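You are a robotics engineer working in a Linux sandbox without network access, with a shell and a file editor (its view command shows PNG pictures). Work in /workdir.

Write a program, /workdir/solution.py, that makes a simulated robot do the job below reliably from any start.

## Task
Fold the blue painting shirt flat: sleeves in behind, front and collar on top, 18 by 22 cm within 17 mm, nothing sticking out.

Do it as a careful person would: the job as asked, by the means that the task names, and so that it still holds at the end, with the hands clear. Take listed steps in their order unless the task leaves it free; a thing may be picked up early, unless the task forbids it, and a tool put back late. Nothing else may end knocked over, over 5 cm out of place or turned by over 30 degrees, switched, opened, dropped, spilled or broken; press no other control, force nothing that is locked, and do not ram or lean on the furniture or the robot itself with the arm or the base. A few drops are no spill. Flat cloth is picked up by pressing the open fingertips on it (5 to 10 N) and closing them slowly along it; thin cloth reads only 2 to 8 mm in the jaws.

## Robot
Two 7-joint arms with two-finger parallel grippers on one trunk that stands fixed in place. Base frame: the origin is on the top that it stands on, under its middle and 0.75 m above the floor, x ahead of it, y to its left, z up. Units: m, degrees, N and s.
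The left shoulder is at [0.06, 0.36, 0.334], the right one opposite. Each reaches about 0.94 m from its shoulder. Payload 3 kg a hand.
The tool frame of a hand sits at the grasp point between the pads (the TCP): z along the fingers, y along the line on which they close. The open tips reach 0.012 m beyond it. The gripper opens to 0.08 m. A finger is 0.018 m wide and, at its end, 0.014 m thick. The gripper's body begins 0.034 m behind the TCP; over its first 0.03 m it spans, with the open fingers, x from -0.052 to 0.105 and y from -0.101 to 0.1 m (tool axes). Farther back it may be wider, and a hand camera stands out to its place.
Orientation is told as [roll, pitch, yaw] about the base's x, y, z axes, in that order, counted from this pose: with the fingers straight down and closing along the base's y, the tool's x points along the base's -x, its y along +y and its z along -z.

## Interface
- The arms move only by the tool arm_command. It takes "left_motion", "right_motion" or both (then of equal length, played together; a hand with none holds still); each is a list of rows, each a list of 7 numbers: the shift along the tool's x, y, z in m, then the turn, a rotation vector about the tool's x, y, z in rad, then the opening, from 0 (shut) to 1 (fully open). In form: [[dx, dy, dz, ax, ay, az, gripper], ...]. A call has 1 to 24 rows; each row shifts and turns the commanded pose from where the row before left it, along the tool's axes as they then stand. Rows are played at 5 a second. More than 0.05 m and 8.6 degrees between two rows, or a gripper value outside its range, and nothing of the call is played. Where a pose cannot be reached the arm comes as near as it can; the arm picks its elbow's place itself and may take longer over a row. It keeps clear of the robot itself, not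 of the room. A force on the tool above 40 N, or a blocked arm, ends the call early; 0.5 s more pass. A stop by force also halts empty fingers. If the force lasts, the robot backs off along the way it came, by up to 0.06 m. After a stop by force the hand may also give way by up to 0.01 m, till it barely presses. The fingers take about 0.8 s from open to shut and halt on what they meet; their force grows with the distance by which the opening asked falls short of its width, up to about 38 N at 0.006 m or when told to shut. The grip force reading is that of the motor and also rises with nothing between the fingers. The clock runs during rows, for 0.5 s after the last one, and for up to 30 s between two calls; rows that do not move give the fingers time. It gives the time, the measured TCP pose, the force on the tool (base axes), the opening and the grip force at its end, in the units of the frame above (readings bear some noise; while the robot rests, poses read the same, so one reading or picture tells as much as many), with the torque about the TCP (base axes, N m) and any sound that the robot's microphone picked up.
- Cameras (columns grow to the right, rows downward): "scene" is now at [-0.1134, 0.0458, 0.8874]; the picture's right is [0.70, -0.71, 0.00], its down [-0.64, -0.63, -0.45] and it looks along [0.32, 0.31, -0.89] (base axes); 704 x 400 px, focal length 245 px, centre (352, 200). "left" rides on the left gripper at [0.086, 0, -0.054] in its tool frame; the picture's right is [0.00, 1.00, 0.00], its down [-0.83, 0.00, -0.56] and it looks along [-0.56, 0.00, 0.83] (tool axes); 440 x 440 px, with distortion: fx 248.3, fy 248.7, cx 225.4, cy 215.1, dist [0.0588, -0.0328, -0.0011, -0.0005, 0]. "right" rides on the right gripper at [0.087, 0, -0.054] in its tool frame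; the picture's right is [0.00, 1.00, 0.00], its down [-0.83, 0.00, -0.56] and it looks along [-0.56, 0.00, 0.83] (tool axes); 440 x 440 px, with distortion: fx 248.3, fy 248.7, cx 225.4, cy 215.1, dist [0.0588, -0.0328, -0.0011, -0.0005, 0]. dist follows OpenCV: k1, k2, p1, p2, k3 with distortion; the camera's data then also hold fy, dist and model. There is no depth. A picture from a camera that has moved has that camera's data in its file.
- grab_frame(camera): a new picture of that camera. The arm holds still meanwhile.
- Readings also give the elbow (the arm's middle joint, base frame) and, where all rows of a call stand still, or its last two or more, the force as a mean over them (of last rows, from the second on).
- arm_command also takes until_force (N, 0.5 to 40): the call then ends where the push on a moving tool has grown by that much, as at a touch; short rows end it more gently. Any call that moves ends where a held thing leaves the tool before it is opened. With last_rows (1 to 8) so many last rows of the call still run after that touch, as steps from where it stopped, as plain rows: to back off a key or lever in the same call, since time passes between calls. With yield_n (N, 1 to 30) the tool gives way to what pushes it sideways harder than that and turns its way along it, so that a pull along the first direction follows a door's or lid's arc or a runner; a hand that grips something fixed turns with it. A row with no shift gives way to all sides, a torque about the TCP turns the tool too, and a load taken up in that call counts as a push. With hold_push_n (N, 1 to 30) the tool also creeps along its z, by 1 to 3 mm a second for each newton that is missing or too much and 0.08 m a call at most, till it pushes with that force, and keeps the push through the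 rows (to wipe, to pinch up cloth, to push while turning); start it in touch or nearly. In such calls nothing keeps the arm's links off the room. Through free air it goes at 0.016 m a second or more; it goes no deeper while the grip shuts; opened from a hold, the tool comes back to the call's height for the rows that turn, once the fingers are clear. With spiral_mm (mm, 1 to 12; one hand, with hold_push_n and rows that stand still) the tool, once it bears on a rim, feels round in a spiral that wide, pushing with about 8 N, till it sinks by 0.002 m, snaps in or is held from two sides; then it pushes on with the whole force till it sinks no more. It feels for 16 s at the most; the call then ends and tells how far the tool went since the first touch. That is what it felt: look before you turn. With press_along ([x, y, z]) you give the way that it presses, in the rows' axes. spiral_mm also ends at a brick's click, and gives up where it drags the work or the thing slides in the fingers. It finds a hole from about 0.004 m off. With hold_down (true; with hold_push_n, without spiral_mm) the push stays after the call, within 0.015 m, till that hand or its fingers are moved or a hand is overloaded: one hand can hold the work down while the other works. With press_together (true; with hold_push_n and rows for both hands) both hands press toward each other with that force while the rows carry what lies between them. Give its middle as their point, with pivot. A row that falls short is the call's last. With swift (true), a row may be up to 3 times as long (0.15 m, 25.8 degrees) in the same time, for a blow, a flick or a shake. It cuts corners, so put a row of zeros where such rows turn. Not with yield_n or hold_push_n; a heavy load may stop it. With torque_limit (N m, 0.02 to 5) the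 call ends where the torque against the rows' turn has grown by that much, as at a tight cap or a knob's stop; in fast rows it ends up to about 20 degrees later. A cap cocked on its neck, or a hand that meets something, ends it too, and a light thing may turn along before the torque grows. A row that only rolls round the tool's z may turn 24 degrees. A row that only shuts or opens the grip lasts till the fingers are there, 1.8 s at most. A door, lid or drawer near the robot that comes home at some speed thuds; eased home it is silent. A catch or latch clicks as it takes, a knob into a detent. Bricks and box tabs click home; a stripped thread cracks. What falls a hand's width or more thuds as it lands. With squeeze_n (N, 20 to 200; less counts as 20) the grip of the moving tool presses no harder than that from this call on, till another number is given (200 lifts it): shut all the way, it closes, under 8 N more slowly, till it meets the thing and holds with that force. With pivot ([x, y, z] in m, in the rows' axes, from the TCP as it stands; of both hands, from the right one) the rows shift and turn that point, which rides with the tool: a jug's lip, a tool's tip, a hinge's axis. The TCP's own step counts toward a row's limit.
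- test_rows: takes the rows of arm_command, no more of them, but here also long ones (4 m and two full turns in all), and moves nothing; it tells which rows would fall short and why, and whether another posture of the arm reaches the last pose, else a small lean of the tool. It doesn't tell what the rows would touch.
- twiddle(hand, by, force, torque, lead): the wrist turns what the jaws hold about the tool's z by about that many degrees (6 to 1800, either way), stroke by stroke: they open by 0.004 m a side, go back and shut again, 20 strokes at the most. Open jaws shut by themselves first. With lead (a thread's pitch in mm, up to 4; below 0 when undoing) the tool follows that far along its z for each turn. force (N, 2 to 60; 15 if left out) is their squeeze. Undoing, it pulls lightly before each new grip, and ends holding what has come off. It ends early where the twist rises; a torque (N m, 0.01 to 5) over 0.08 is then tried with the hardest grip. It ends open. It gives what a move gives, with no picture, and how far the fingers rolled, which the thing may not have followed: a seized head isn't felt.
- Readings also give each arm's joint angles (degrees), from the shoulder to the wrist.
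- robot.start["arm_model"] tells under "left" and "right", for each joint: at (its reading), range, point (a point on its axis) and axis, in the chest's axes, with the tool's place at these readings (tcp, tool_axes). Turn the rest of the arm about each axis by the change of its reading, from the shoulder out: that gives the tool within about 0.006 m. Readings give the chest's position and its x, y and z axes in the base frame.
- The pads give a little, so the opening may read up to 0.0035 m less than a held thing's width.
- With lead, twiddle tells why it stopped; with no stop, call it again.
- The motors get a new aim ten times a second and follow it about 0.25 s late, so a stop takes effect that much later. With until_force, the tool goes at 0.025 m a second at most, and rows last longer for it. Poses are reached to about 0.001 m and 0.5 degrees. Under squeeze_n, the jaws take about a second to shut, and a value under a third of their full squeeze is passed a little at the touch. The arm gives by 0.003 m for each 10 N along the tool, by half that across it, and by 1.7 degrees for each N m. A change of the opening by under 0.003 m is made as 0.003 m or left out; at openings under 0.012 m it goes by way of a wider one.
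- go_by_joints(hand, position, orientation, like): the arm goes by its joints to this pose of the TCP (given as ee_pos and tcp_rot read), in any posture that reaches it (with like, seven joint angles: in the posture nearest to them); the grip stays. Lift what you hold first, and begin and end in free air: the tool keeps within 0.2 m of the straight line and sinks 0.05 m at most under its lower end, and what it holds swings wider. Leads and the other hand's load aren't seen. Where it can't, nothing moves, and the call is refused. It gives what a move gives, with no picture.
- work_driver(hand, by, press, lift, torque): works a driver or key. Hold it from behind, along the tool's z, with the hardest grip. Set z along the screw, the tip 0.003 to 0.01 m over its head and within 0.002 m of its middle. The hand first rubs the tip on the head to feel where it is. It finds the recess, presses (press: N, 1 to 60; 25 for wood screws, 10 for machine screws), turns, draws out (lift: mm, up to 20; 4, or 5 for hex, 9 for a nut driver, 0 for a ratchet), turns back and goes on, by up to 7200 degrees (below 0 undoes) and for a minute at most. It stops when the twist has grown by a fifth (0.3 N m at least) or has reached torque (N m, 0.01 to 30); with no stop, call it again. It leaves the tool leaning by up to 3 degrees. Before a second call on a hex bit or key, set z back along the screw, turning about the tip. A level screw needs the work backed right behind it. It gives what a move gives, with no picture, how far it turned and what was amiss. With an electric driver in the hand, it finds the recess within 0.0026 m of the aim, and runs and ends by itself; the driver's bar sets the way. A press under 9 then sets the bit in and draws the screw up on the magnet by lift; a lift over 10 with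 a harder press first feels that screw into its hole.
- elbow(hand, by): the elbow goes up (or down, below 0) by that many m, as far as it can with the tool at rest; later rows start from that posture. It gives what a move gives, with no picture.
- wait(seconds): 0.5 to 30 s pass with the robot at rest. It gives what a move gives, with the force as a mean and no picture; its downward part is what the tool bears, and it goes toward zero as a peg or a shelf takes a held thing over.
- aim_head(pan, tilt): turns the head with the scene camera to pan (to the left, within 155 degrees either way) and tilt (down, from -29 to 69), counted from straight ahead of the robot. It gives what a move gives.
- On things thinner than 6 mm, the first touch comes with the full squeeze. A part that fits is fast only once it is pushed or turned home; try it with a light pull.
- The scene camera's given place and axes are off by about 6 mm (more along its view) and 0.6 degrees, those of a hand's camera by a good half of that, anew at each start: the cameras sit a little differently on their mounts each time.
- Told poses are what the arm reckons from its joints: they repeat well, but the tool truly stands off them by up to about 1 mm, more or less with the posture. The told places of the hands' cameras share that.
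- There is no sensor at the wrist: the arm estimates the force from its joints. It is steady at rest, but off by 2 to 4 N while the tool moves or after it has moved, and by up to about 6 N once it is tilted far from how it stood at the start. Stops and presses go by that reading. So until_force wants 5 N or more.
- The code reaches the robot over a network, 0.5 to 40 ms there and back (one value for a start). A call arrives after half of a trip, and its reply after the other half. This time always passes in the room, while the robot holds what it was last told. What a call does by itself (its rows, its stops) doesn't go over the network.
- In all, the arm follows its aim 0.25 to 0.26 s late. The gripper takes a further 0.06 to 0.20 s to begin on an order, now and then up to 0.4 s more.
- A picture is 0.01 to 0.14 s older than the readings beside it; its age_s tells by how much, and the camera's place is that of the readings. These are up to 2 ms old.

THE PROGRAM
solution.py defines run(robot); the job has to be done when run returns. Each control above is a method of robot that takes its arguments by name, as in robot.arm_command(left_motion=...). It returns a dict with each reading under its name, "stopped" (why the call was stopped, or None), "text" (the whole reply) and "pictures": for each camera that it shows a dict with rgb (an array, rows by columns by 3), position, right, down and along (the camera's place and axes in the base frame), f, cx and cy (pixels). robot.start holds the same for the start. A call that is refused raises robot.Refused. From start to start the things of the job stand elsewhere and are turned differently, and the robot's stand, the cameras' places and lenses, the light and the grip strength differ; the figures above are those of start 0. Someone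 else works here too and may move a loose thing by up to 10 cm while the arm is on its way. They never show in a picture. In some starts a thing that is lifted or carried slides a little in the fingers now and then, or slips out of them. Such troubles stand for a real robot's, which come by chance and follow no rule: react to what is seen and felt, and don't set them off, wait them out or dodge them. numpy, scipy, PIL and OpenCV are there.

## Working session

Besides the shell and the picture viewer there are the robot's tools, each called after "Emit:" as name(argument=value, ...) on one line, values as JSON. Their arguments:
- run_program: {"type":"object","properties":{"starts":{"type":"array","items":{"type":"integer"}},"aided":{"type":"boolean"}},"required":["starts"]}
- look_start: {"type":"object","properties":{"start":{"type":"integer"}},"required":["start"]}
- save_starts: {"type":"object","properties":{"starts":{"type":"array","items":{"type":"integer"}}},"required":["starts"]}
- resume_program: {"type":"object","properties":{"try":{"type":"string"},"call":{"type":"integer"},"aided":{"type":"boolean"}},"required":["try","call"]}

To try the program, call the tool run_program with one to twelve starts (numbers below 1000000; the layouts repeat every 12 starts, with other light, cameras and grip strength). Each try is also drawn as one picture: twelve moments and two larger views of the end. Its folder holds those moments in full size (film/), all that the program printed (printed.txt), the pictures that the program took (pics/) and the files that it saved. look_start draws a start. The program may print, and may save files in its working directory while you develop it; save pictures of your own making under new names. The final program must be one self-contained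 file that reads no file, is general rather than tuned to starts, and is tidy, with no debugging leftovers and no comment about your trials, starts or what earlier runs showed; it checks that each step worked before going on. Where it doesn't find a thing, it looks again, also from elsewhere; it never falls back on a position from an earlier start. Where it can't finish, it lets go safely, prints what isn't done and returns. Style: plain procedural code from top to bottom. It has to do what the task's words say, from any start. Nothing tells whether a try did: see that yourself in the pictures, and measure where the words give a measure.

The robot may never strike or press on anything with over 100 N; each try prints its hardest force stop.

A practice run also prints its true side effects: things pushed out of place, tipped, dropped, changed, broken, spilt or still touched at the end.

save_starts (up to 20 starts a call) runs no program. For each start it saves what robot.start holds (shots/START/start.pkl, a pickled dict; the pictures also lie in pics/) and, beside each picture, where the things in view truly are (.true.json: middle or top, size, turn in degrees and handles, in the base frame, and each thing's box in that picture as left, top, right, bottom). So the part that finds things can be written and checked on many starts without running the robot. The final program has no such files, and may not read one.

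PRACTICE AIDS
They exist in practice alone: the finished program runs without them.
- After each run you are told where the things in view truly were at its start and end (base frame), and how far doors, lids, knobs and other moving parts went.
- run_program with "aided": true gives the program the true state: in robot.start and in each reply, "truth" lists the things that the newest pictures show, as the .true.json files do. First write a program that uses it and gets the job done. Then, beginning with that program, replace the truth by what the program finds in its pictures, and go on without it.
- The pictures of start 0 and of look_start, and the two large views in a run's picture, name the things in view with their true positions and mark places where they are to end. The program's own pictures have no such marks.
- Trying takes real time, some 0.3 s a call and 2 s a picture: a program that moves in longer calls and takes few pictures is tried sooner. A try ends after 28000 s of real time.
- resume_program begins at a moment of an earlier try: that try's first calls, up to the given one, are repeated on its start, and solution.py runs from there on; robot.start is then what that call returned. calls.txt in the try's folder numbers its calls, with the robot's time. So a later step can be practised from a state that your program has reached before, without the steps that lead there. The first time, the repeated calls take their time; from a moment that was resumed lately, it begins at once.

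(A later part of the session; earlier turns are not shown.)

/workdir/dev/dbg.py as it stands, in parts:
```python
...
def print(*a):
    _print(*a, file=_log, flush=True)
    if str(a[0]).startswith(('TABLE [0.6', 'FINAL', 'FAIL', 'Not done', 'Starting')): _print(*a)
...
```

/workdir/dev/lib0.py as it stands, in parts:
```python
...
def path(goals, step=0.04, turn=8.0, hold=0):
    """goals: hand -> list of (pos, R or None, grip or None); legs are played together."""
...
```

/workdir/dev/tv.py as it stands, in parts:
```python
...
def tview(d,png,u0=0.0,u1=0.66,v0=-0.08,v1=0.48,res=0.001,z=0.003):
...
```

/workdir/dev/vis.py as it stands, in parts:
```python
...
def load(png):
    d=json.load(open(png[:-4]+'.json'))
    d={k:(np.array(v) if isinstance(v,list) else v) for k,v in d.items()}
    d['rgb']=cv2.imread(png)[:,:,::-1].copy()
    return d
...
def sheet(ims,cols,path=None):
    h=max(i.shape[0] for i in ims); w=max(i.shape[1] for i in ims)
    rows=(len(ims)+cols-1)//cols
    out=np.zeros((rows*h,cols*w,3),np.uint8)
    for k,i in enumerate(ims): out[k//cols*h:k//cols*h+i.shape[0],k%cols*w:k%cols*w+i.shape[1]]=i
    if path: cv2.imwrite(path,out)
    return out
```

View /workdir/runs/023_start0/film.png

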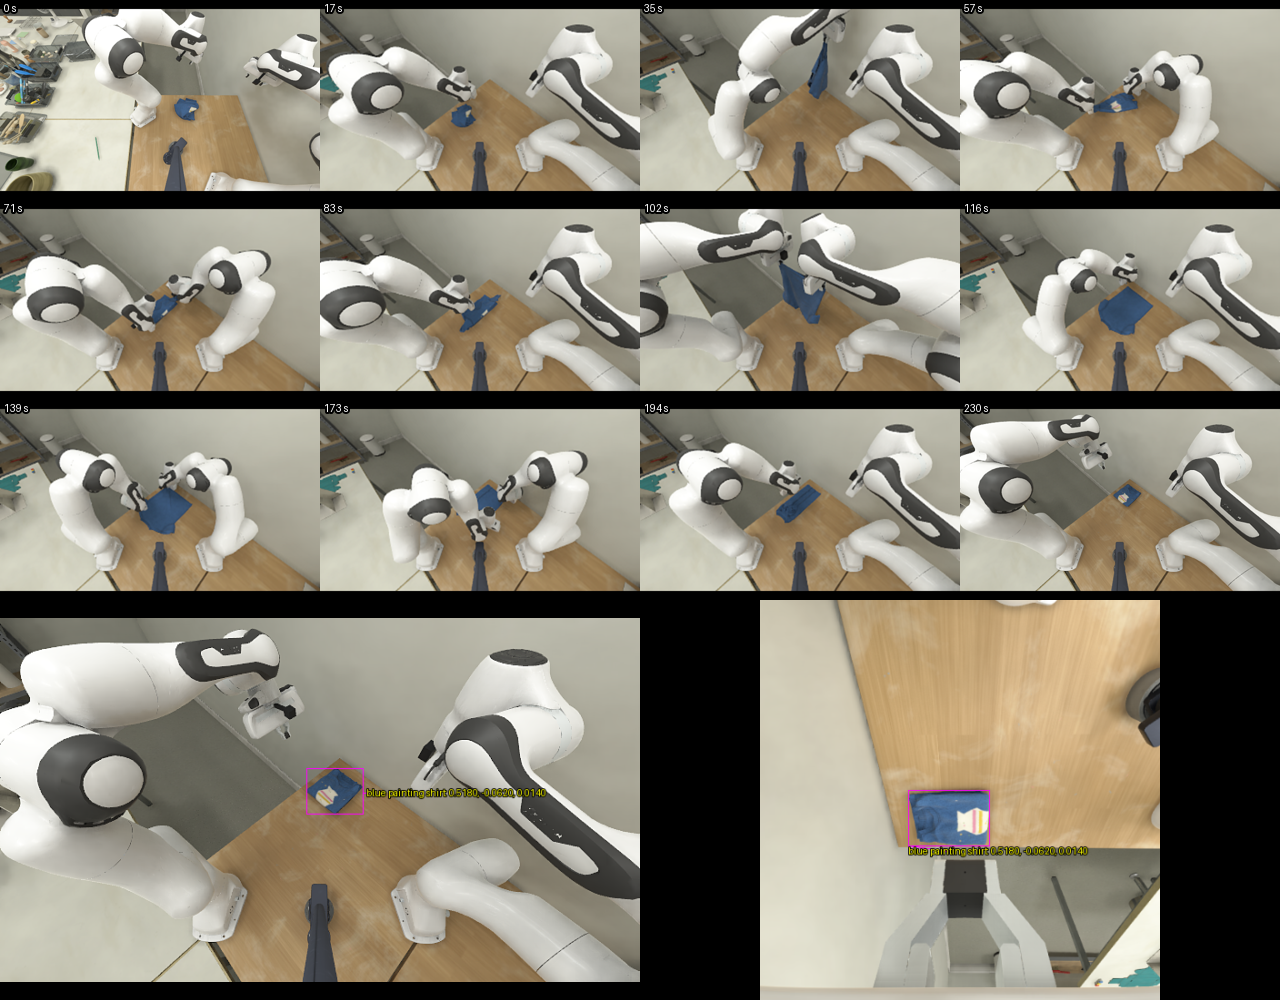

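```bash
cd /workdir; for s in 1 8 11 4; do echo == $s; grep -v truth runs/023_start$s/log.txt | grep -B8 -m1 "Traceback\|SWING FAILED" | cut -c1-330; done; for s in 3 5 9 6; do echo == $s; grep -v truth runs/023_start$s/log.txt | grep -B7 -m1 Traceback | cut -c1-300; done; python dev/tv.py 023_start0,023_start2,023_start7 left -2: 4 0.0009 0.02,0.56,-0.04,0.3; grep truth runs/023_start[027]/log.txt | tail -n 40 | grep -o "start.\|\] 0.2.*" | paste - - | tail -20
```

```text
== 1
142.6/630 n=4  | r 0.220 0.077 0.151 -0 F[0 0 0] w29.7 g0 J[ 37  21   1 120] 
145.8/633 swing right [0.22, 0.461, 0.45, 90.138, 0.0, -0.2, 0.03] [23.7, -65.0, 0.2, 150.2, 0.1, 94.8, -21.3]  
146.9/633 n=3  | l 0.438 0.097 0.150 0 F[-1  0 -2] w29.7 g0 J[ 28  -9   9 161] 
149.2/635 swing left [0.34, 0.028, 0.388, 89.838, 34.0, -0.2, 0.03] [43.7, -6.1, -24.3, 118.0, 28.1, 84.0, 57.6]  
LYING {'origin': [0.0796, 0.0275], 'heading': 1.0887, 'width': 0.2486, 'taper': 2.4779, 'length': 0.4343, 'area': 0.1107, 'print': 0.0}
spots {'left': array([0.32220658, 0.31628855]), 'right': array([0.018     , 0.23915707])}
154.4/638 swing left [0.396, 0.35, 0.15, -159.062, 0.1, 0.3, 0.03] [64.0, 3.3, 7.0, 146.2, -0.5, 30.4, -132.8]  
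158.8/640 n=12  | r 0.219 0.462 0.450 89 F[ 0 -1 -1] w29.7 g0 J[ 74 -76 -24 148] stopped in row 1 (right hand): the arm was blocked (forearm on something outside); the commanded pos
SWING FAILED right [0.22       0.25       0.15       1.08873589 0.         0.
== 8
149.7/661 n=4  | r 0.220 0.074 0.150 -0 F[-1  1  0] w30.3 g0 J[ 37  22   0 118] 
152.8/663 swing right [0.22, 0.462, 0.45, 90.1, -0.1, -0.1, 0.03] [22.5, -64.8, 0.1, 150.1, 0.1, 94.6, -22.5]  
153.9/664 n=3  | l 0.434 0.115 0.151 -0 F[0 0 0] w30.0 g0 J[ 30  -8  10 160] 
156.2/665 swing left [0.34, 0.029, 0.387, 89.8, 33.9, 0.0, 0.03] [42.9, -5.1, -23.4, 117.1, 28.4, 84.3, 57.5]  
LYING {'origin': [0.0794, 0.0294], 'heading': 1.2173, 'width': 0.2531, 'taper': 1.0162, 'length': 0.4367, 'area': 0.1139, 'print': 0.0}
spots {'left': array([0.32814958, 0.32066807]), 'right': array([0.018     , 0.24820959])}
161.4/669 swing left [0.4, 0.35, 0.15, -158.8, 0.0, 0.0, 0.03] [63.0, 3.3, 7.9, 146.0, -0.9, 30.8, -132.1]  
165.5/672 n=12  | r 0.219 0.463 0.450 89 F[ 0  1 -1] w30.3 g0 J[ 74 -76 -24 148] stopped in row 1 (right hand): the arm was blocked (forearm on something outside); the commanded pos
SWING FAILED right [0.22       0.25       0.15       1.21732183 0.         0.
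== 11
 84.2/389 n=4 until_force | l 0.486 0.129 0.015 -0 F[-1 -2  2] w33.2 g0 J[ 41  18   0 165] | r 0.207 0.129 0.016 180 F[-1 -1  0] w32.5 g0 J[ 34  33   1 126] stopped in row 4 (right hand): the force on the tool changed by as much as was asked; the commanded 
 91.7/438 n=8 hold_push_n | l 0.486 0.129 0.015 0 F[-1 -2  8] w1.9 g22 J[ 40  18   0 165] | r 0.207 0.129 0.015 180 F[-1 -3  7] w3.8 g6 J[ 33  33   1 126] 
 97.0/472 n=24  | l 0.373 0.067 0.468 -84 F[-1 -2  1] w1.9 g22 J[ 66 -23 -27 120] | r 0.343 0.345 0.468 96 F[-1 -2  0] w2.7 g4 J[ 23 -31  22 124] 
 97.7/476 n=1  | l 0.360 0.069 0.469 -90 F[-1 -2 -1] w1.9 g22 J[ 68 -21 -28 118] | r 0.358 0.354 0.469 90 F[-1 -2  0] w2.7 g4 J[ 22 -32  23 124] 
 99.4/484 swing left [0.36, 0.066, 0.47, -89.817, 0.2, -0.1, 0.0] [33.6, -18.3, 0.3, 118.0, -0.2, 80.4, -101.0]  
101.2/492 swing right [0.36, 0.354, 0.47, 90.383, 21.9, 0.1, 0.0] [62.8, -29.1, -7.3, 124.5, 1.0, 105.9, 11.8]  
107.6/526 n=18  | l 0.132 0.069 0.047 -90 F[-1 -2  1] w2.1 g22 J[164 -99 -92  88] | r 0.115 0.357 0.032 89 F[-3 -1  0] w2.7 g4 J[ 39  18 -21 153] 
108.3/531 n=1  | l 0.132 0.069 0.048 -90 F[-2 -3  0] w2.1 g22 J[164 -99 -92  88] | r 0.115 0.354 0.032 90 F[-3 -2  0] w2.7 g4 J[ 39  18 -21 153] 
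Traceback (most recent call last):
== 4
 72.8/350 n=4  | l 0.439 0.208 0.150 0 F[-2  2 -2] w29.9 g0 J[ 22  -8  48 157] 
 75.5/353 swing left [0.34, 0.029, 0.387, 90.266, 34.0, 0.1, 0.03] [52.0, -12.9, -21.2, 126.1, 29.2, 76.5, 67.1]  
hem {'left': array([0.5138, 0.0744]), 'right': array([0.2095 , 0.06875])} 0.30435244782981435
 77.8/356 swing left [0.44, 0.079, 0.15, 0.766, -0.1, -0.1, 0.03] [49.5, -10.0, -0.8, 162.6, -0.1, 27.4, 4.4]  
 80.7/359 swing right [0.224, 0.074, 0.15, 181.166, -0.3, 0.1, 0.03] [34.9, 8.6, 1.8, 138.3, 0.0, 33.1, -99.3]  
 82.0/362 n=4  | l 0.501 0.079 0.028 1 F[2 1 0] w32.9 g0 J[ 49  13   1 170] | r 0.222 0.074 0.028 181 F[ 1  0 -1] w30.6 g0 J[ 36  27   0 136] 
 83.5/373 n=4 until_force | l 0.499 0.079 0.015 1 F[2 0 0] w32.9 g0 J[ 49  17   1 168] | r 0.223 0.073 0.016 181 F[ 1 -1  2] w30.6 g0 J[ 36  29   0 136] stopped in row 4 (right hand): the force on the tool changed by as much as was asked; the commanded 
 85.7/388 n=8 hold_push_n | l 0.499 0.079 0.015 1 F[1 2 4] w17.5 g0 J[ 49  17   1 168] | r 0.223 0.074 0.016 181 F[0 0 2] w17.0 g0 J[ 36  29   0 136] stopped in row 5 (left hand): the force on the tool passed its limit at 40 N (the readings are from 
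Traceback (most recent call last):
== 3
LYING {'origin': [0.0688, 0.0445], 'heading': -1.2304, 'width': 0.1983, 'taper': 2.7619, 'length': 0.4385, 'area': 0.0815, 'print': 0.0}
spots {'left': array([0.41660651, 0.02801346]), 'right': array([0.40683806, 0.16408117])}
180.9/699 swing left [0.316, 0.064, 0.15, -91.347, -0.1, 0.0, 0.03] [40.0, 8.1, 1.2, 139.2, -0.2, 32.7, -94.8]  
183.3/700 swing right [0.439, 0.25, 0.15, 88.753, 0.1, -0.3, 0.03] [64.9, -7.4, 2.1, 159.4, 0.1, 28.2, 23.0]  
186.9/705 n=6  | l 0.486 0.063 0.033 -91 F[ 0 -1  1] w39.7 g0 J[-17  21  39 160] | r 0.480 0.199 0.033 89 F[0 0 0] w39.7 g0 J[ 67  22   2 146] 
188.5/713 n=5 until_force | l 0.486 0.064 0.017 -91 F[1 0 4] w39.7 g0 J[-14  24  35 157] | r 0.479 0.200 0.017 89 F[1 1 1] w39.7 g0 J[ 67  24   1 145] stopped in row 5 (left hand): the force on the tool changed by as much as was asked; the commanded p
196.4/763 n=8 hold_push_n | l 0.485 0.064 0.017 -91 F[ 1 -2  7] w0.0 g30 J[-13  25  34 157] | r 0.479 0.199 0.017 89 F[ 0 -1  7] w4.0 g13 J[ 66  25   2 145] 
Traceback (most recent call last):
== 5
LYING {'origin': [0.0711, 0.0375], 'heading': 1.1251, 'width': 0.183, 'taper': 0.9147, 'length': 0.4438, 'area': 0.0788, 'print': 0.0}
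spots {'left': array([0.41958059, 0.02565253]), 'right': array([0.41911408, 0.16175682])}
201.8/815 swing left [0.32, 0.071, 0.15, -89.047, 0.0, 0.0, 0.03] [41.1, 7.6, 0.2, 139.7, 0.0, 32.6, -92.7]  
204.5/817 swing right [0.439, 0.25, 0.15, 91.153, 0.1, 0.0, 0.03] [67.4, -6.4, -1.2, 158.3, -0.1, 28.1, 20.2]  
208.1/824 n=6  | l 0.490 0.072 0.032 -89 F[0 2 2] w40.3 g0 J[-22  22  43 160] | r 0.488 0.208 0.032 91 F[1 1 2] w40.3 g0 J[ 70  22   0 146] 
209.7/835 n=5 until_force | l 0.489 0.072 0.017 -89 F[0 2 5] w40.3 g0 J[-18  26  39 157] | r 0.487 0.207 0.018 91 F[-1  0  3] w40.3 g0 J[ 70  25   0 145] stopped in row 5 (left hand): the force on the tool changed by as much as was asked; the commanded p
219.4/901 n=8 hold_push_n | l 0.489 0.072 0.017 -89 F[-1  3  7] w1.4 g0 J[-18  26  39 157] | r 0.487 0.207 0.017 91 F[0 3 7] w3.2 g38 J[ 70  25   0 145] 
Traceback (most recent call last):
== 9
spots {'left': array([0.42191336, 0.02265491]), 'right': array([0.4270581 , 0.15773145])}
194.4/842 swing left [0.324, 0.064, 0.15, -89.094, 0.1, -0.2, 0.03] [35.0, 8.2, -0.2, 138.8, -0.2, 33.1, -98.9]  
196.9/845 n=10  | r 0.442 0.250 0.151 91 F[ 0 -1  1] w30.0 g0 J[ 24   0  40 150] 
196.9/845 swing right [0.442, 0.25, 0.151, 90.606, 0.2, 0.2, 0.03] [23.8, 0.2, 40.2, 149.9, 0.2, 30.1, 18.1]  
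200.4/851 n=6  | l 0.494 0.063 0.032 -89 F[2 1 1] w40.0 g0 J[-22  20  34 159] | r 0.497 0.198 0.032 91 F[-1  1  0] w40.0 g0 J[ 40  30  23 134] 
202.1/861 n=5 until_force | l 0.493 0.063 0.017 -89 F[1 2 6] w40.0 g0 J[-18  24  30 157] | r 0.497 0.198 0.017 91 F[0 1 2] w40.0 g0 J[ 42  32  21 132] stopped in row 5 (left hand): the force on the tool changed by as much as was asked; the commanded p
210.4/910 n=8 hold_push_n | l 0.493 0.063 0.017 -89 F[0 2 6] w0.0 g31 J[-18  24  30 157] | r 0.496 0.197 0.016 91 F[0 0 7] w2.4 g10 J[ 43  32  21 132] 
Traceback (most recent call last):
== 6
211.2/852 n=10  | r 0.429 0.260 0.163 90 F[-1 -1  0] w30.1 g0 J[ 25  -5  40 152] 
211.9/853 n=1  | r 0.429 0.260 0.163 90 F[-1 -1  0] w30.1 g0 J[ 25  -5  40 152] 
211.9/853 swing right [0.429, 0.26, 0.163, 89.896, -0.1, -0.1, 0.03] [25.0, -5.0, 39.5, 152.5, 5.9, 31.4, 14.4]  
215.6/859 n=6  | l 0.497 0.075 0.032 -90 F[-3 -2 -2] w40.3 g0 J[-33  23  46 160] | r 0.483 0.209 0.031 90 F[1 1 1] w39.9 g0 J[ 39  29  24 136] 
217.4/870 n=5 until_force | l 0.496 0.074 0.017 -90 F[-2  1  3] w40.3 g0 J[-30  27  42 157] | r 0.483 0.208 0.017 90 F[0 0 3] w39.9 g0 J[ 41  31  21 135] stopped in row 5 (left hand): the force on the tool changed by as much as was asked; the commanded p
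225.1/913 n=8 hold_push_n | l 0.495 0.075 0.016 -90 F[ 2 -3 10] w1.0 g2 J[-29  27  41 157] | r 0.483 0.208 0.016 90 F[ 0 -2  7] w3.8 g8 J[ 42  31  21 135] 
230.2/942 n=23  | l 0.113 0.074 0.033 -90 F[-1  0  0] w0.3 g0 J[ 4 63 45 86] | r 0.127 0.209 0.035 90 F[0 0 0] w3.8 g8 J[ -6  28  25 138] 
Traceback (most recent call last):
6
start0	start0
start0	start0
] 0.26 0.04	start2
] 0.22 0.065	start2
] 0.22 0.065	start2
] 0.22 0.065	start2
] 0.22 0.065	start2
start2	start2
start2	start2
start2	start2
start2	] 0.28 0.051
start7	] 0.22 0.065
start7	] 0.22 0.065
start7	] 0.22 0.065
start7	] 0.22 0.065
start7	start7
start7	] 0.21 0.515
start7	start7
start7	start7
start7	] 0.27 0.043
```

View /workdir/pics/m1.png

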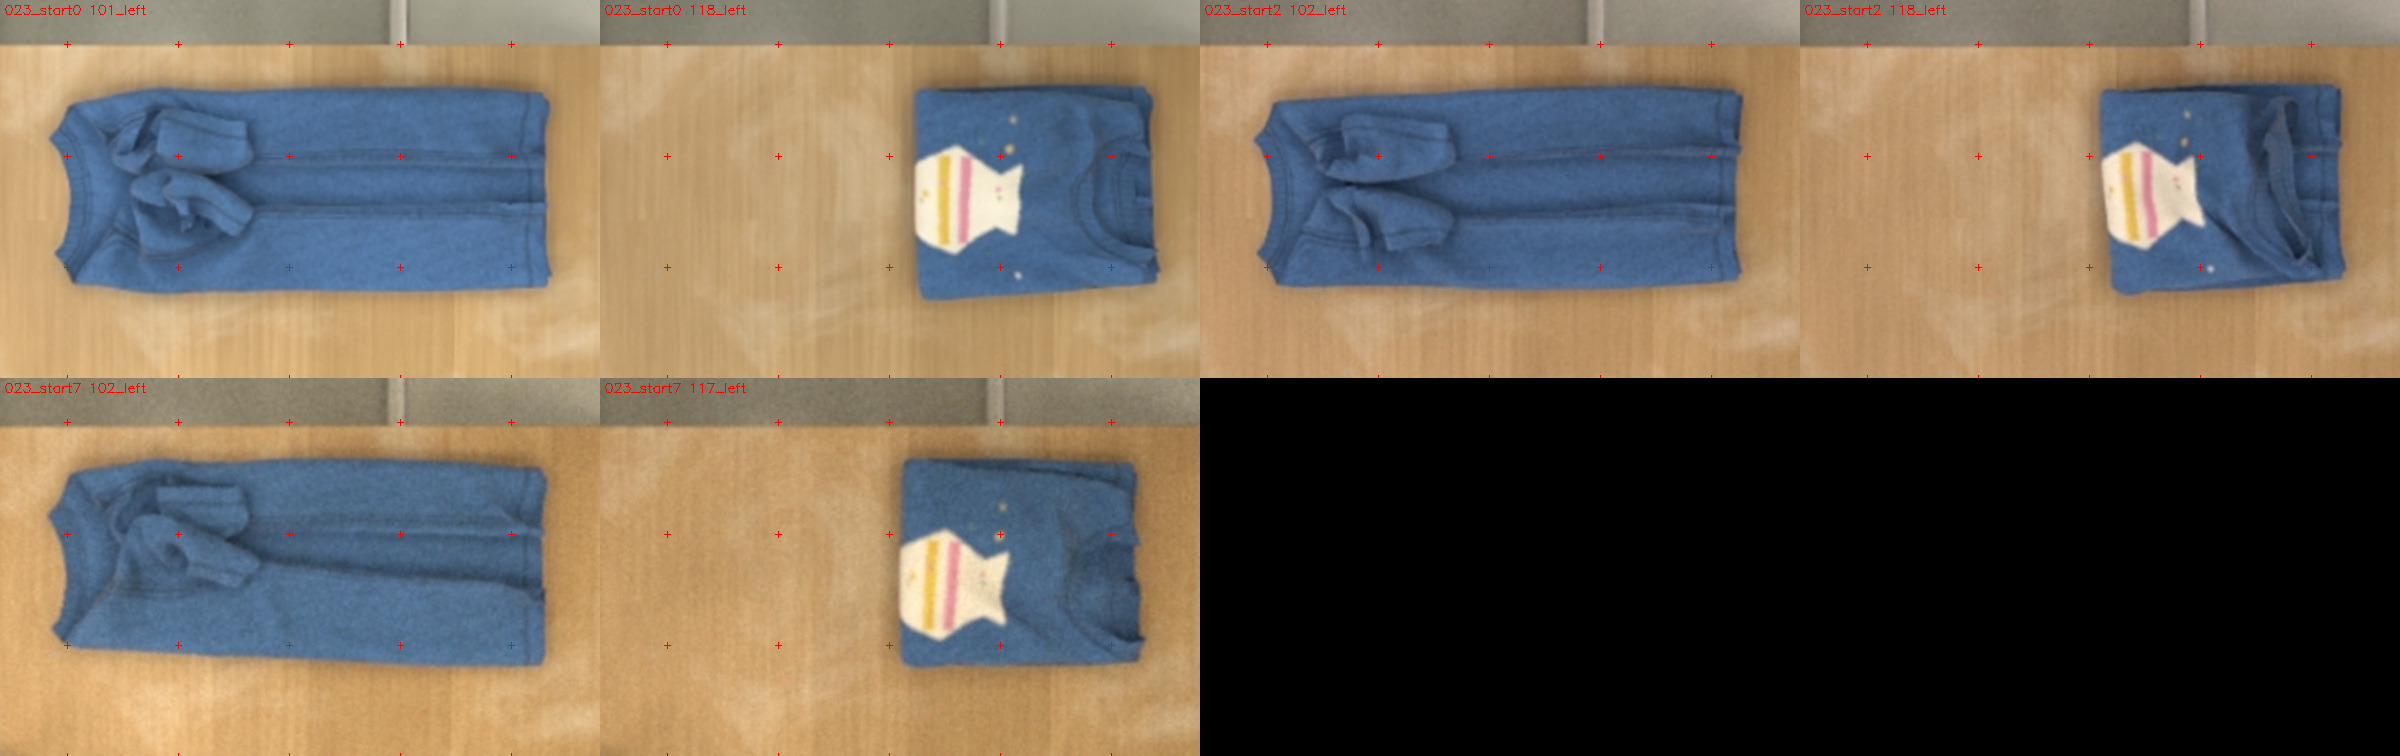

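```bash
cd /workdir; cat > dev/pv.py <<'EOF'
"""pv.py run tag[,tag] cols res box -> rectified views of the survey pictures taken before a logged tag"""
import sys,glob,re,os; sys.path.insert(0,'/workdir/dev')
from tv import *
run=sys.argv[1]; idx=eval(sys.argv[2]); cols=int(sys.argv[3]); res=float(sys.argv[4]); box=[float(x) for x in sys.argv[5].split(',')]
ims=[]
for d in sorted(glob.glob(f'/workdir/runs/{run}*'),key=lambda d:int(d.split('start')[-1])):
    fs=[]
    for f in sorted(glob.glob(d+'/pics/*_left.png')):
        p=load(f)
        if p['position'][2]>0.46 and p['along'][2]<-0.99: fs.append(f)
    for i in idx:
        if -len(fs)<=i<len(fs): ims.append(tview(d,fs[i],*box,res=res))
sheet(ims,cols,'/workdir/pics/m1.png'); print(len(ims))
EOF
python dev/pv.py 023 "[2,3,4]" 6 0.0018 0.04,0.6,-0.03,0.48; for s in 0 2 3 5 6 7 9; do grep -h "LYING\|spots" runs/023_start$s/log.txt | grep -v take_pair | sed "s/array//g; s/'//g" | cut -c1-120 | sed -n 3,5p; done
```

```text
25
LYING {origin: [0.0769, 0.0281], heading: 1.04, width: 0.2534, taper: 2.4661, length: 0.4399, area: 0.1131, print: 0.0}
spots {left: ([0.34040921, 0.30393632]), right: ([0.018     , 0.24753817])}
LYING {origin: [0.0703, 0.0396], heading: 0.1258, width: 0.1806, taper: 0.3822, length: 0.4438, area: 0.0773, print: 0.0
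LYING {origin: [0.0829, 0.0296], heading: 1.4262, width: 0.2496, taper: 0.4203, length: 0.4267, area: 0.1056, print: 0.0
spots {left: ([0.35648242, 0.26596933]), right: ([0.018     , 0.24691958])}
LYING {origin: [0.0816, 0.0367], heading: 1.1142, width: 0.1788, taper: 0.121, length: 0.4283, area: 0.0735, print: 0.0}
LYING {origin: [0.0812, 0.0331], heading: 0.5667, width: 0.2468, taper: 1.3034, length: 0.4291, area: 0.1076, print: 0.0
spots {left: ([0.33552542, 0.29359409]), right: ([0.018    , 0.2426531])}
LYING {origin: [0.0688, 0.0445], heading: -1.2304, width: 0.1983, taper: 2.7619, length: 0.4385, area: 0.0815, print: 0.
LYING {origin: [0.0836, 0.0241], heading: 1.6324, width: 0.2585, taper: 0.315, length: 0.4345, area: 0.1157, print: 0.0}
spots {left: ([0.33032866, 0.325     ]), right: ([0.018     , 0.25437394])}
LYING {origin: [0.0711, 0.0375], heading: 1.1251, width: 0.183, taper: 0.9147, length: 0.4438, area: 0.0788, print: 0.0}
LYING {origin: [0.081, 0.038], heading: 0.0102, width: 0.2493, taper: 0.819, length: 0.433, area: 0.1102, print: 0.0}
spots {left: ([0.33903011, 0.30796234]), right: ([0.018     , 0.24401754])}
LYING {origin: [0.0758, 0.0462], heading: -0.0665, width: 0.1845, taper: -0.4843, length: 0.4371, area: 0.0775, print: 0
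LYING {origin: [0.0753, 0.0276], heading: -0.8484, width: 0.2619, taper: 2.3823, length: 0.4399, area: 0.1156, print: 0.
spots {left: ([0.3361357, 0.325    ]), right: ([0.018     , 0.25183084])}
LYING {origin: [0.0711, 0.0394], heading: -1.7385, width: 0.1793, taper: -0.6375, length: 0.4414, area: 0.0751, print: 0
LYING {origin: [0.0806, 0.0264], heading: 1.1572, width: 0.2608, taper: 1.0505, length: 0.4423, area: 0.1181, print: 0.0
spots {left: ([0.33468446, 0.325     ]), right: ([0.018     , 0.25521747])}
LYING {origin: [0.0726, 0.0336], heading: 0.9603, width: 0.182, taper: -0.9603, length: 0.4492, area: 0.0786, print: 0.0
```

View /workdir/pics/m1.png

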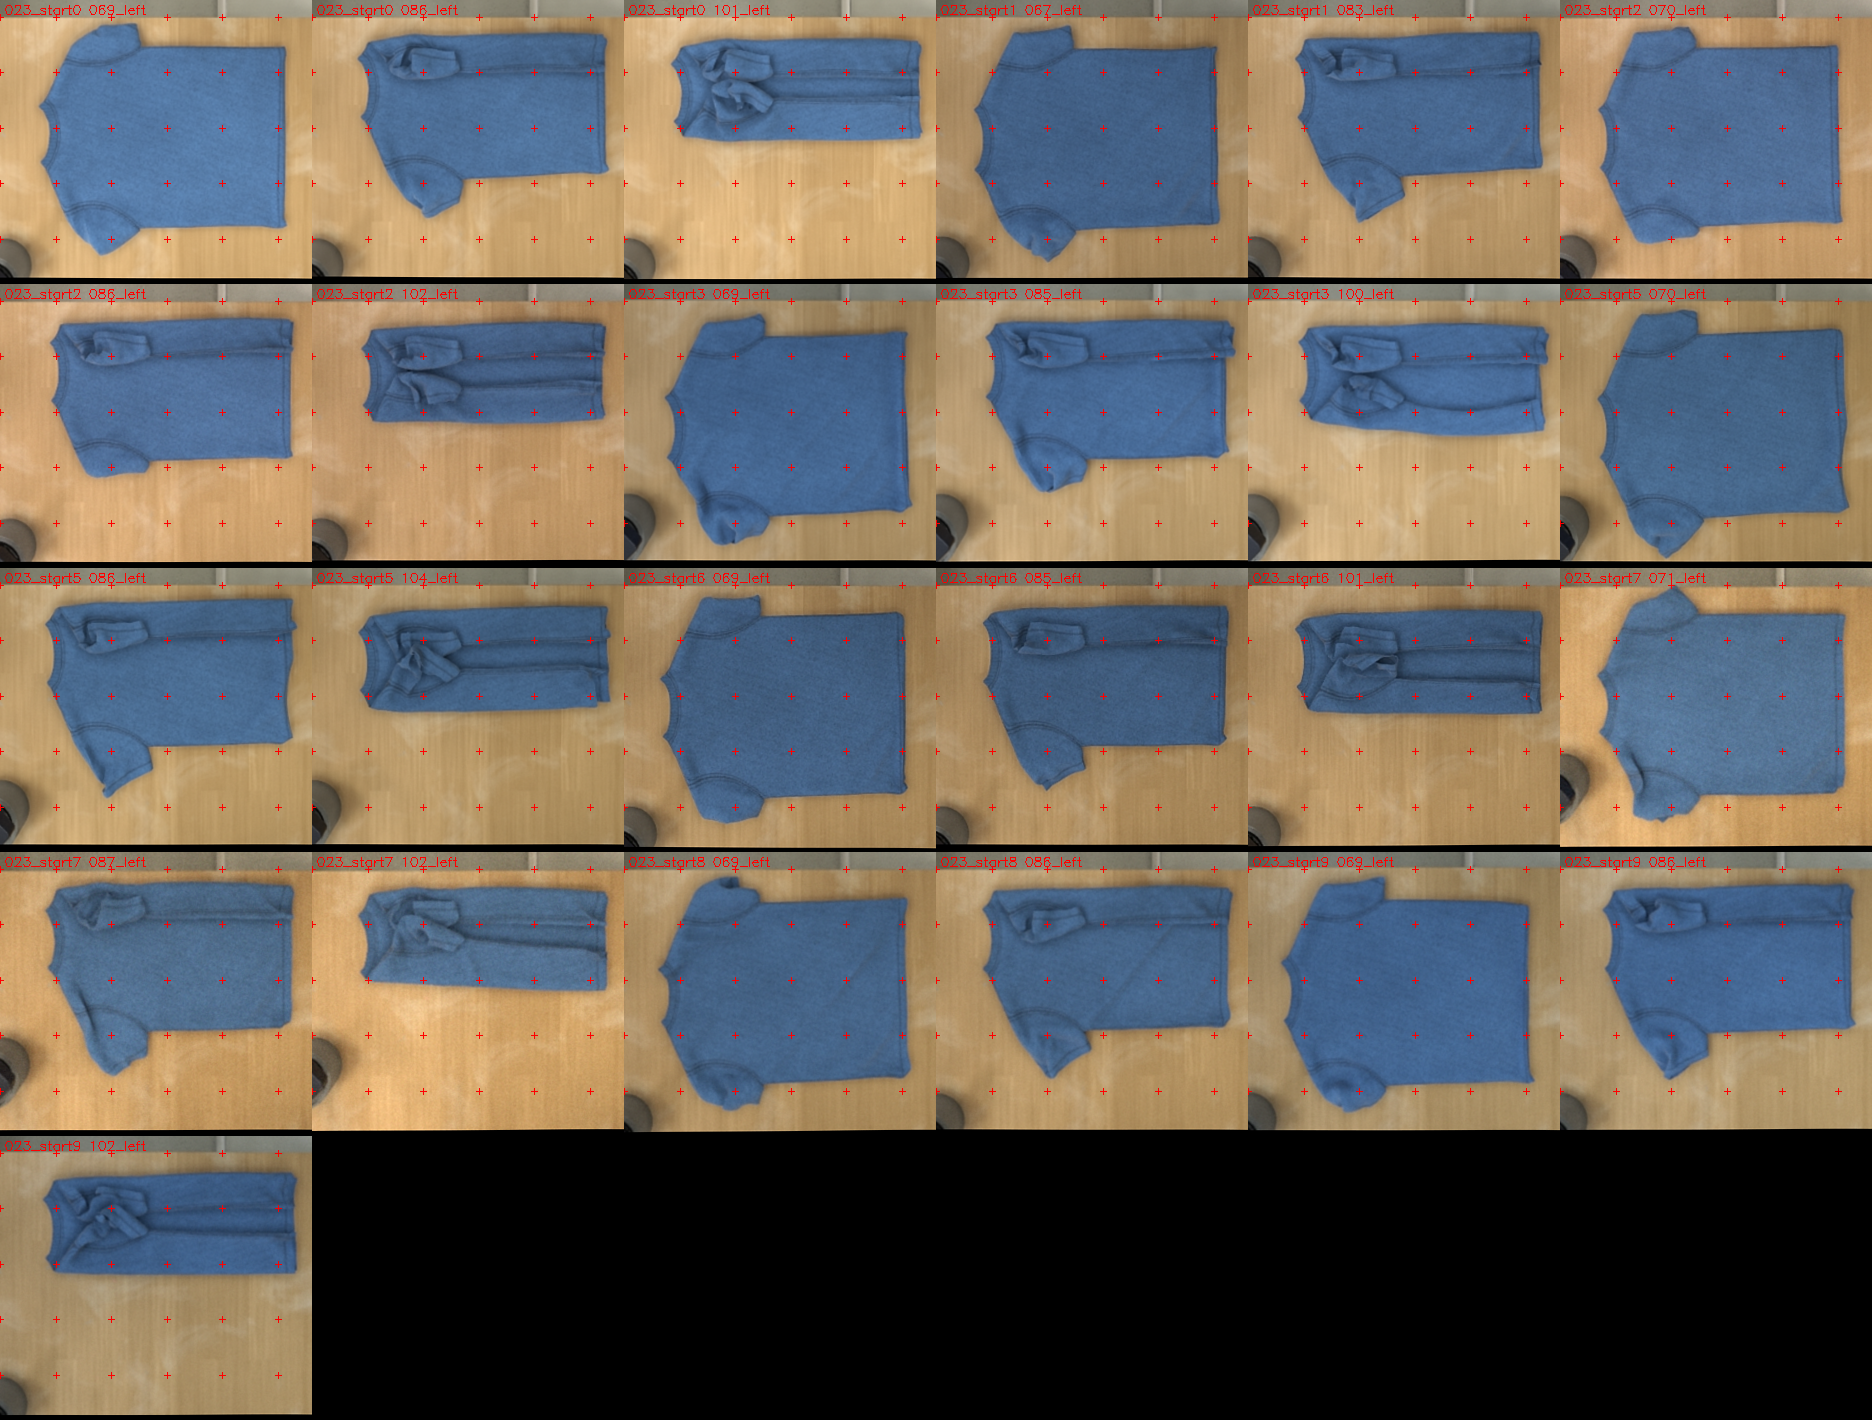

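```bash
cd /workdir; grep -v truth runs/023_start3/log.txt | grep -A12 "0.33552542" | cut -c1-250; for s in 0 2 3 5 6 7 9; do grep truth runs/023_start$s/log.txt | tail -4 | awk '{printf "%s ", $NF}'; echo; done; for s in 0 1 2 4 5 6 7; do grep truth runs/019_start$s/log.txt | tail -3 | awk '{printf "%s ", $NF}'; echo; done; grep -h "^span" runs/023*/log.txt | cut -c1-100; python dev/pv.py 023 "[1]" 6 0.0021 -0.02,0.62,-0.06,0.4
```

```text
spots {'left': array([0.33552542, 0.29359409]), 'right': array([0.018    , 0.2426531])}
151.3/609 swing left [0.414, 0.33, 0.15, -159.447, 0.2, 0.2, 0.03] [71.0, 3.5, 4.8, 145.8, -0.6, 30.5, -128.0]  
154.3/611 swing right [0.22, 0.25, 0.15, 0.553, 0.0, 0.2, 0.03] [30.8, -10.4, 2.0, 162.9, 0.9, 27.3, 76.3]  
155.8/614 n=5  | l 0.414 0.330 0.031 -159 F[2 0 1] w32.9 g0 J[ 73  23   2 143] | r 0.097 0.276 0.030 1 F[ 1  0 -1] w32.9 g0 J[ 18  18  -3 156] 
157.2/621 n=4 until_force | l 0.413 0.330 0.017 -159 F[1 0 3] w32.9 g0 J[ 74  26   2 142] | r 0.096 0.276 0.017 1 F[0 1 1] w32.9 g0 J[ 17  21  -2 155] stopped in row 4 (left hand): the force on the tool changed by as much as was asked; the commanded 
160.3/639 n=8 hold_push_n | l 0.413 0.330 0.018 -159 F[ 3 -1  7] w2.8 g38 J[ 74  26   1 143] | r 0.096 0.275 0.015 1 F[1 0 7] w1.9 g38 J[ 17  21  -1 155] 
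163.5/675 n=13  | l 0.416 0.143 0.028 -160 F[1 0 2] w2.8 g38 J[ 54  19  -1 155] | r 0.098 0.173 0.027 1 F[0 0 0] w1.5 g38 J[ 25  26  -4 140] 
165.2/685 n=4  | l 0.416 0.142 0.097 -160 F[ 2 -1 -1] w29.8 g0 J[ 54   4  -2 157] | r 0.099 0.174 0.097 1 F[ 1  0 -1] w29.8 g0 J[ 27  14  -6 142] 
166.5/688 n=4  | r 0.219 0.173 0.149 0 F[ 2  0 -1] w29.8 g0 J[ 36   1  -2 149] 
169.5/690 swing right [0.22, 0.407, 0.45, 90.053, -0.3, 0.0, 0.03] [23.3, -65.3, 0.0, 150.3, 0.1, 94.6, -21.9]  
170.6/691 n=3  | l 0.416 0.143 0.150 -160 F[ 0 -1 -1] w29.8 g0 J[ 53  -6  -1 157] 
176.4/695 swing left [0.34, 0.029, 0.387, 90.153, 33.7, 0.0, 0.03] [47.6, -10.3, -21.6, 123.1, 28.6, 79.4, 63.3]  
LYING {'origin': [0.0688, 0.0445], 'heading': -1.2304, 'width': 0.1983, 'taper': 2.7619, 'length': 0.4385, 'area': 0.0815, 'print': 0.0}
0.038 0.037 0.037 0.04 
0.026 0.031 0.04 0.051 
0.04 0.03 0.031 0.036 
0.044 0.026 0.031 0.051 
0.039 0.036 0.034 0.044 
0.035 0.038 0.039 0.043 
0.049 0.035 0.036 0.049 
0.031 0.026 0.032 
0.034 0.031 0.027 
0.029 0.037 0.038 
0.045 0.034 0.034 
0.032 0.034 0.033 
0.03 0.032 0.034 
0.025 0.029 0.029 
span 0.507500522167219 0.12465 0.007626 [0.506 0.361]
span 0.5078002461598458 0.12734499999999999 0.007598 [0.517 0.364]
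span 0.5082000885478081 0.08438699999999999 0.0 [0.5  0.24]
span 0.5084004032256466 0.122723 0.007899 [0.511 0.379]
span 0.5071008380983016 0.116383 0.006882999999999999 [0.503 0.353]
span 0.5075004039407259 0.120949 0.007189 [0.513 0.354]
span 0.5073000098561008 0.11503899999999999 0.007349 [0.509 0.348]
span 0.507200640772466 0.12479799999999999 0.007806 [0.51  0.365]
span 0.5067017761958212 0.11216699999999999 0.007477999999999999 [0.507 0.336]
span 0.5082004919320721 0.112248 0.007737999999999999 [0.51  0.343]
span 0.5078012800298951 0.11684399999999999 0.007462 [0.517 0.361]
span 0.5017001993222646 0.11893899999999999 0.0074659999999999995 [0.506 0.361]
12
```

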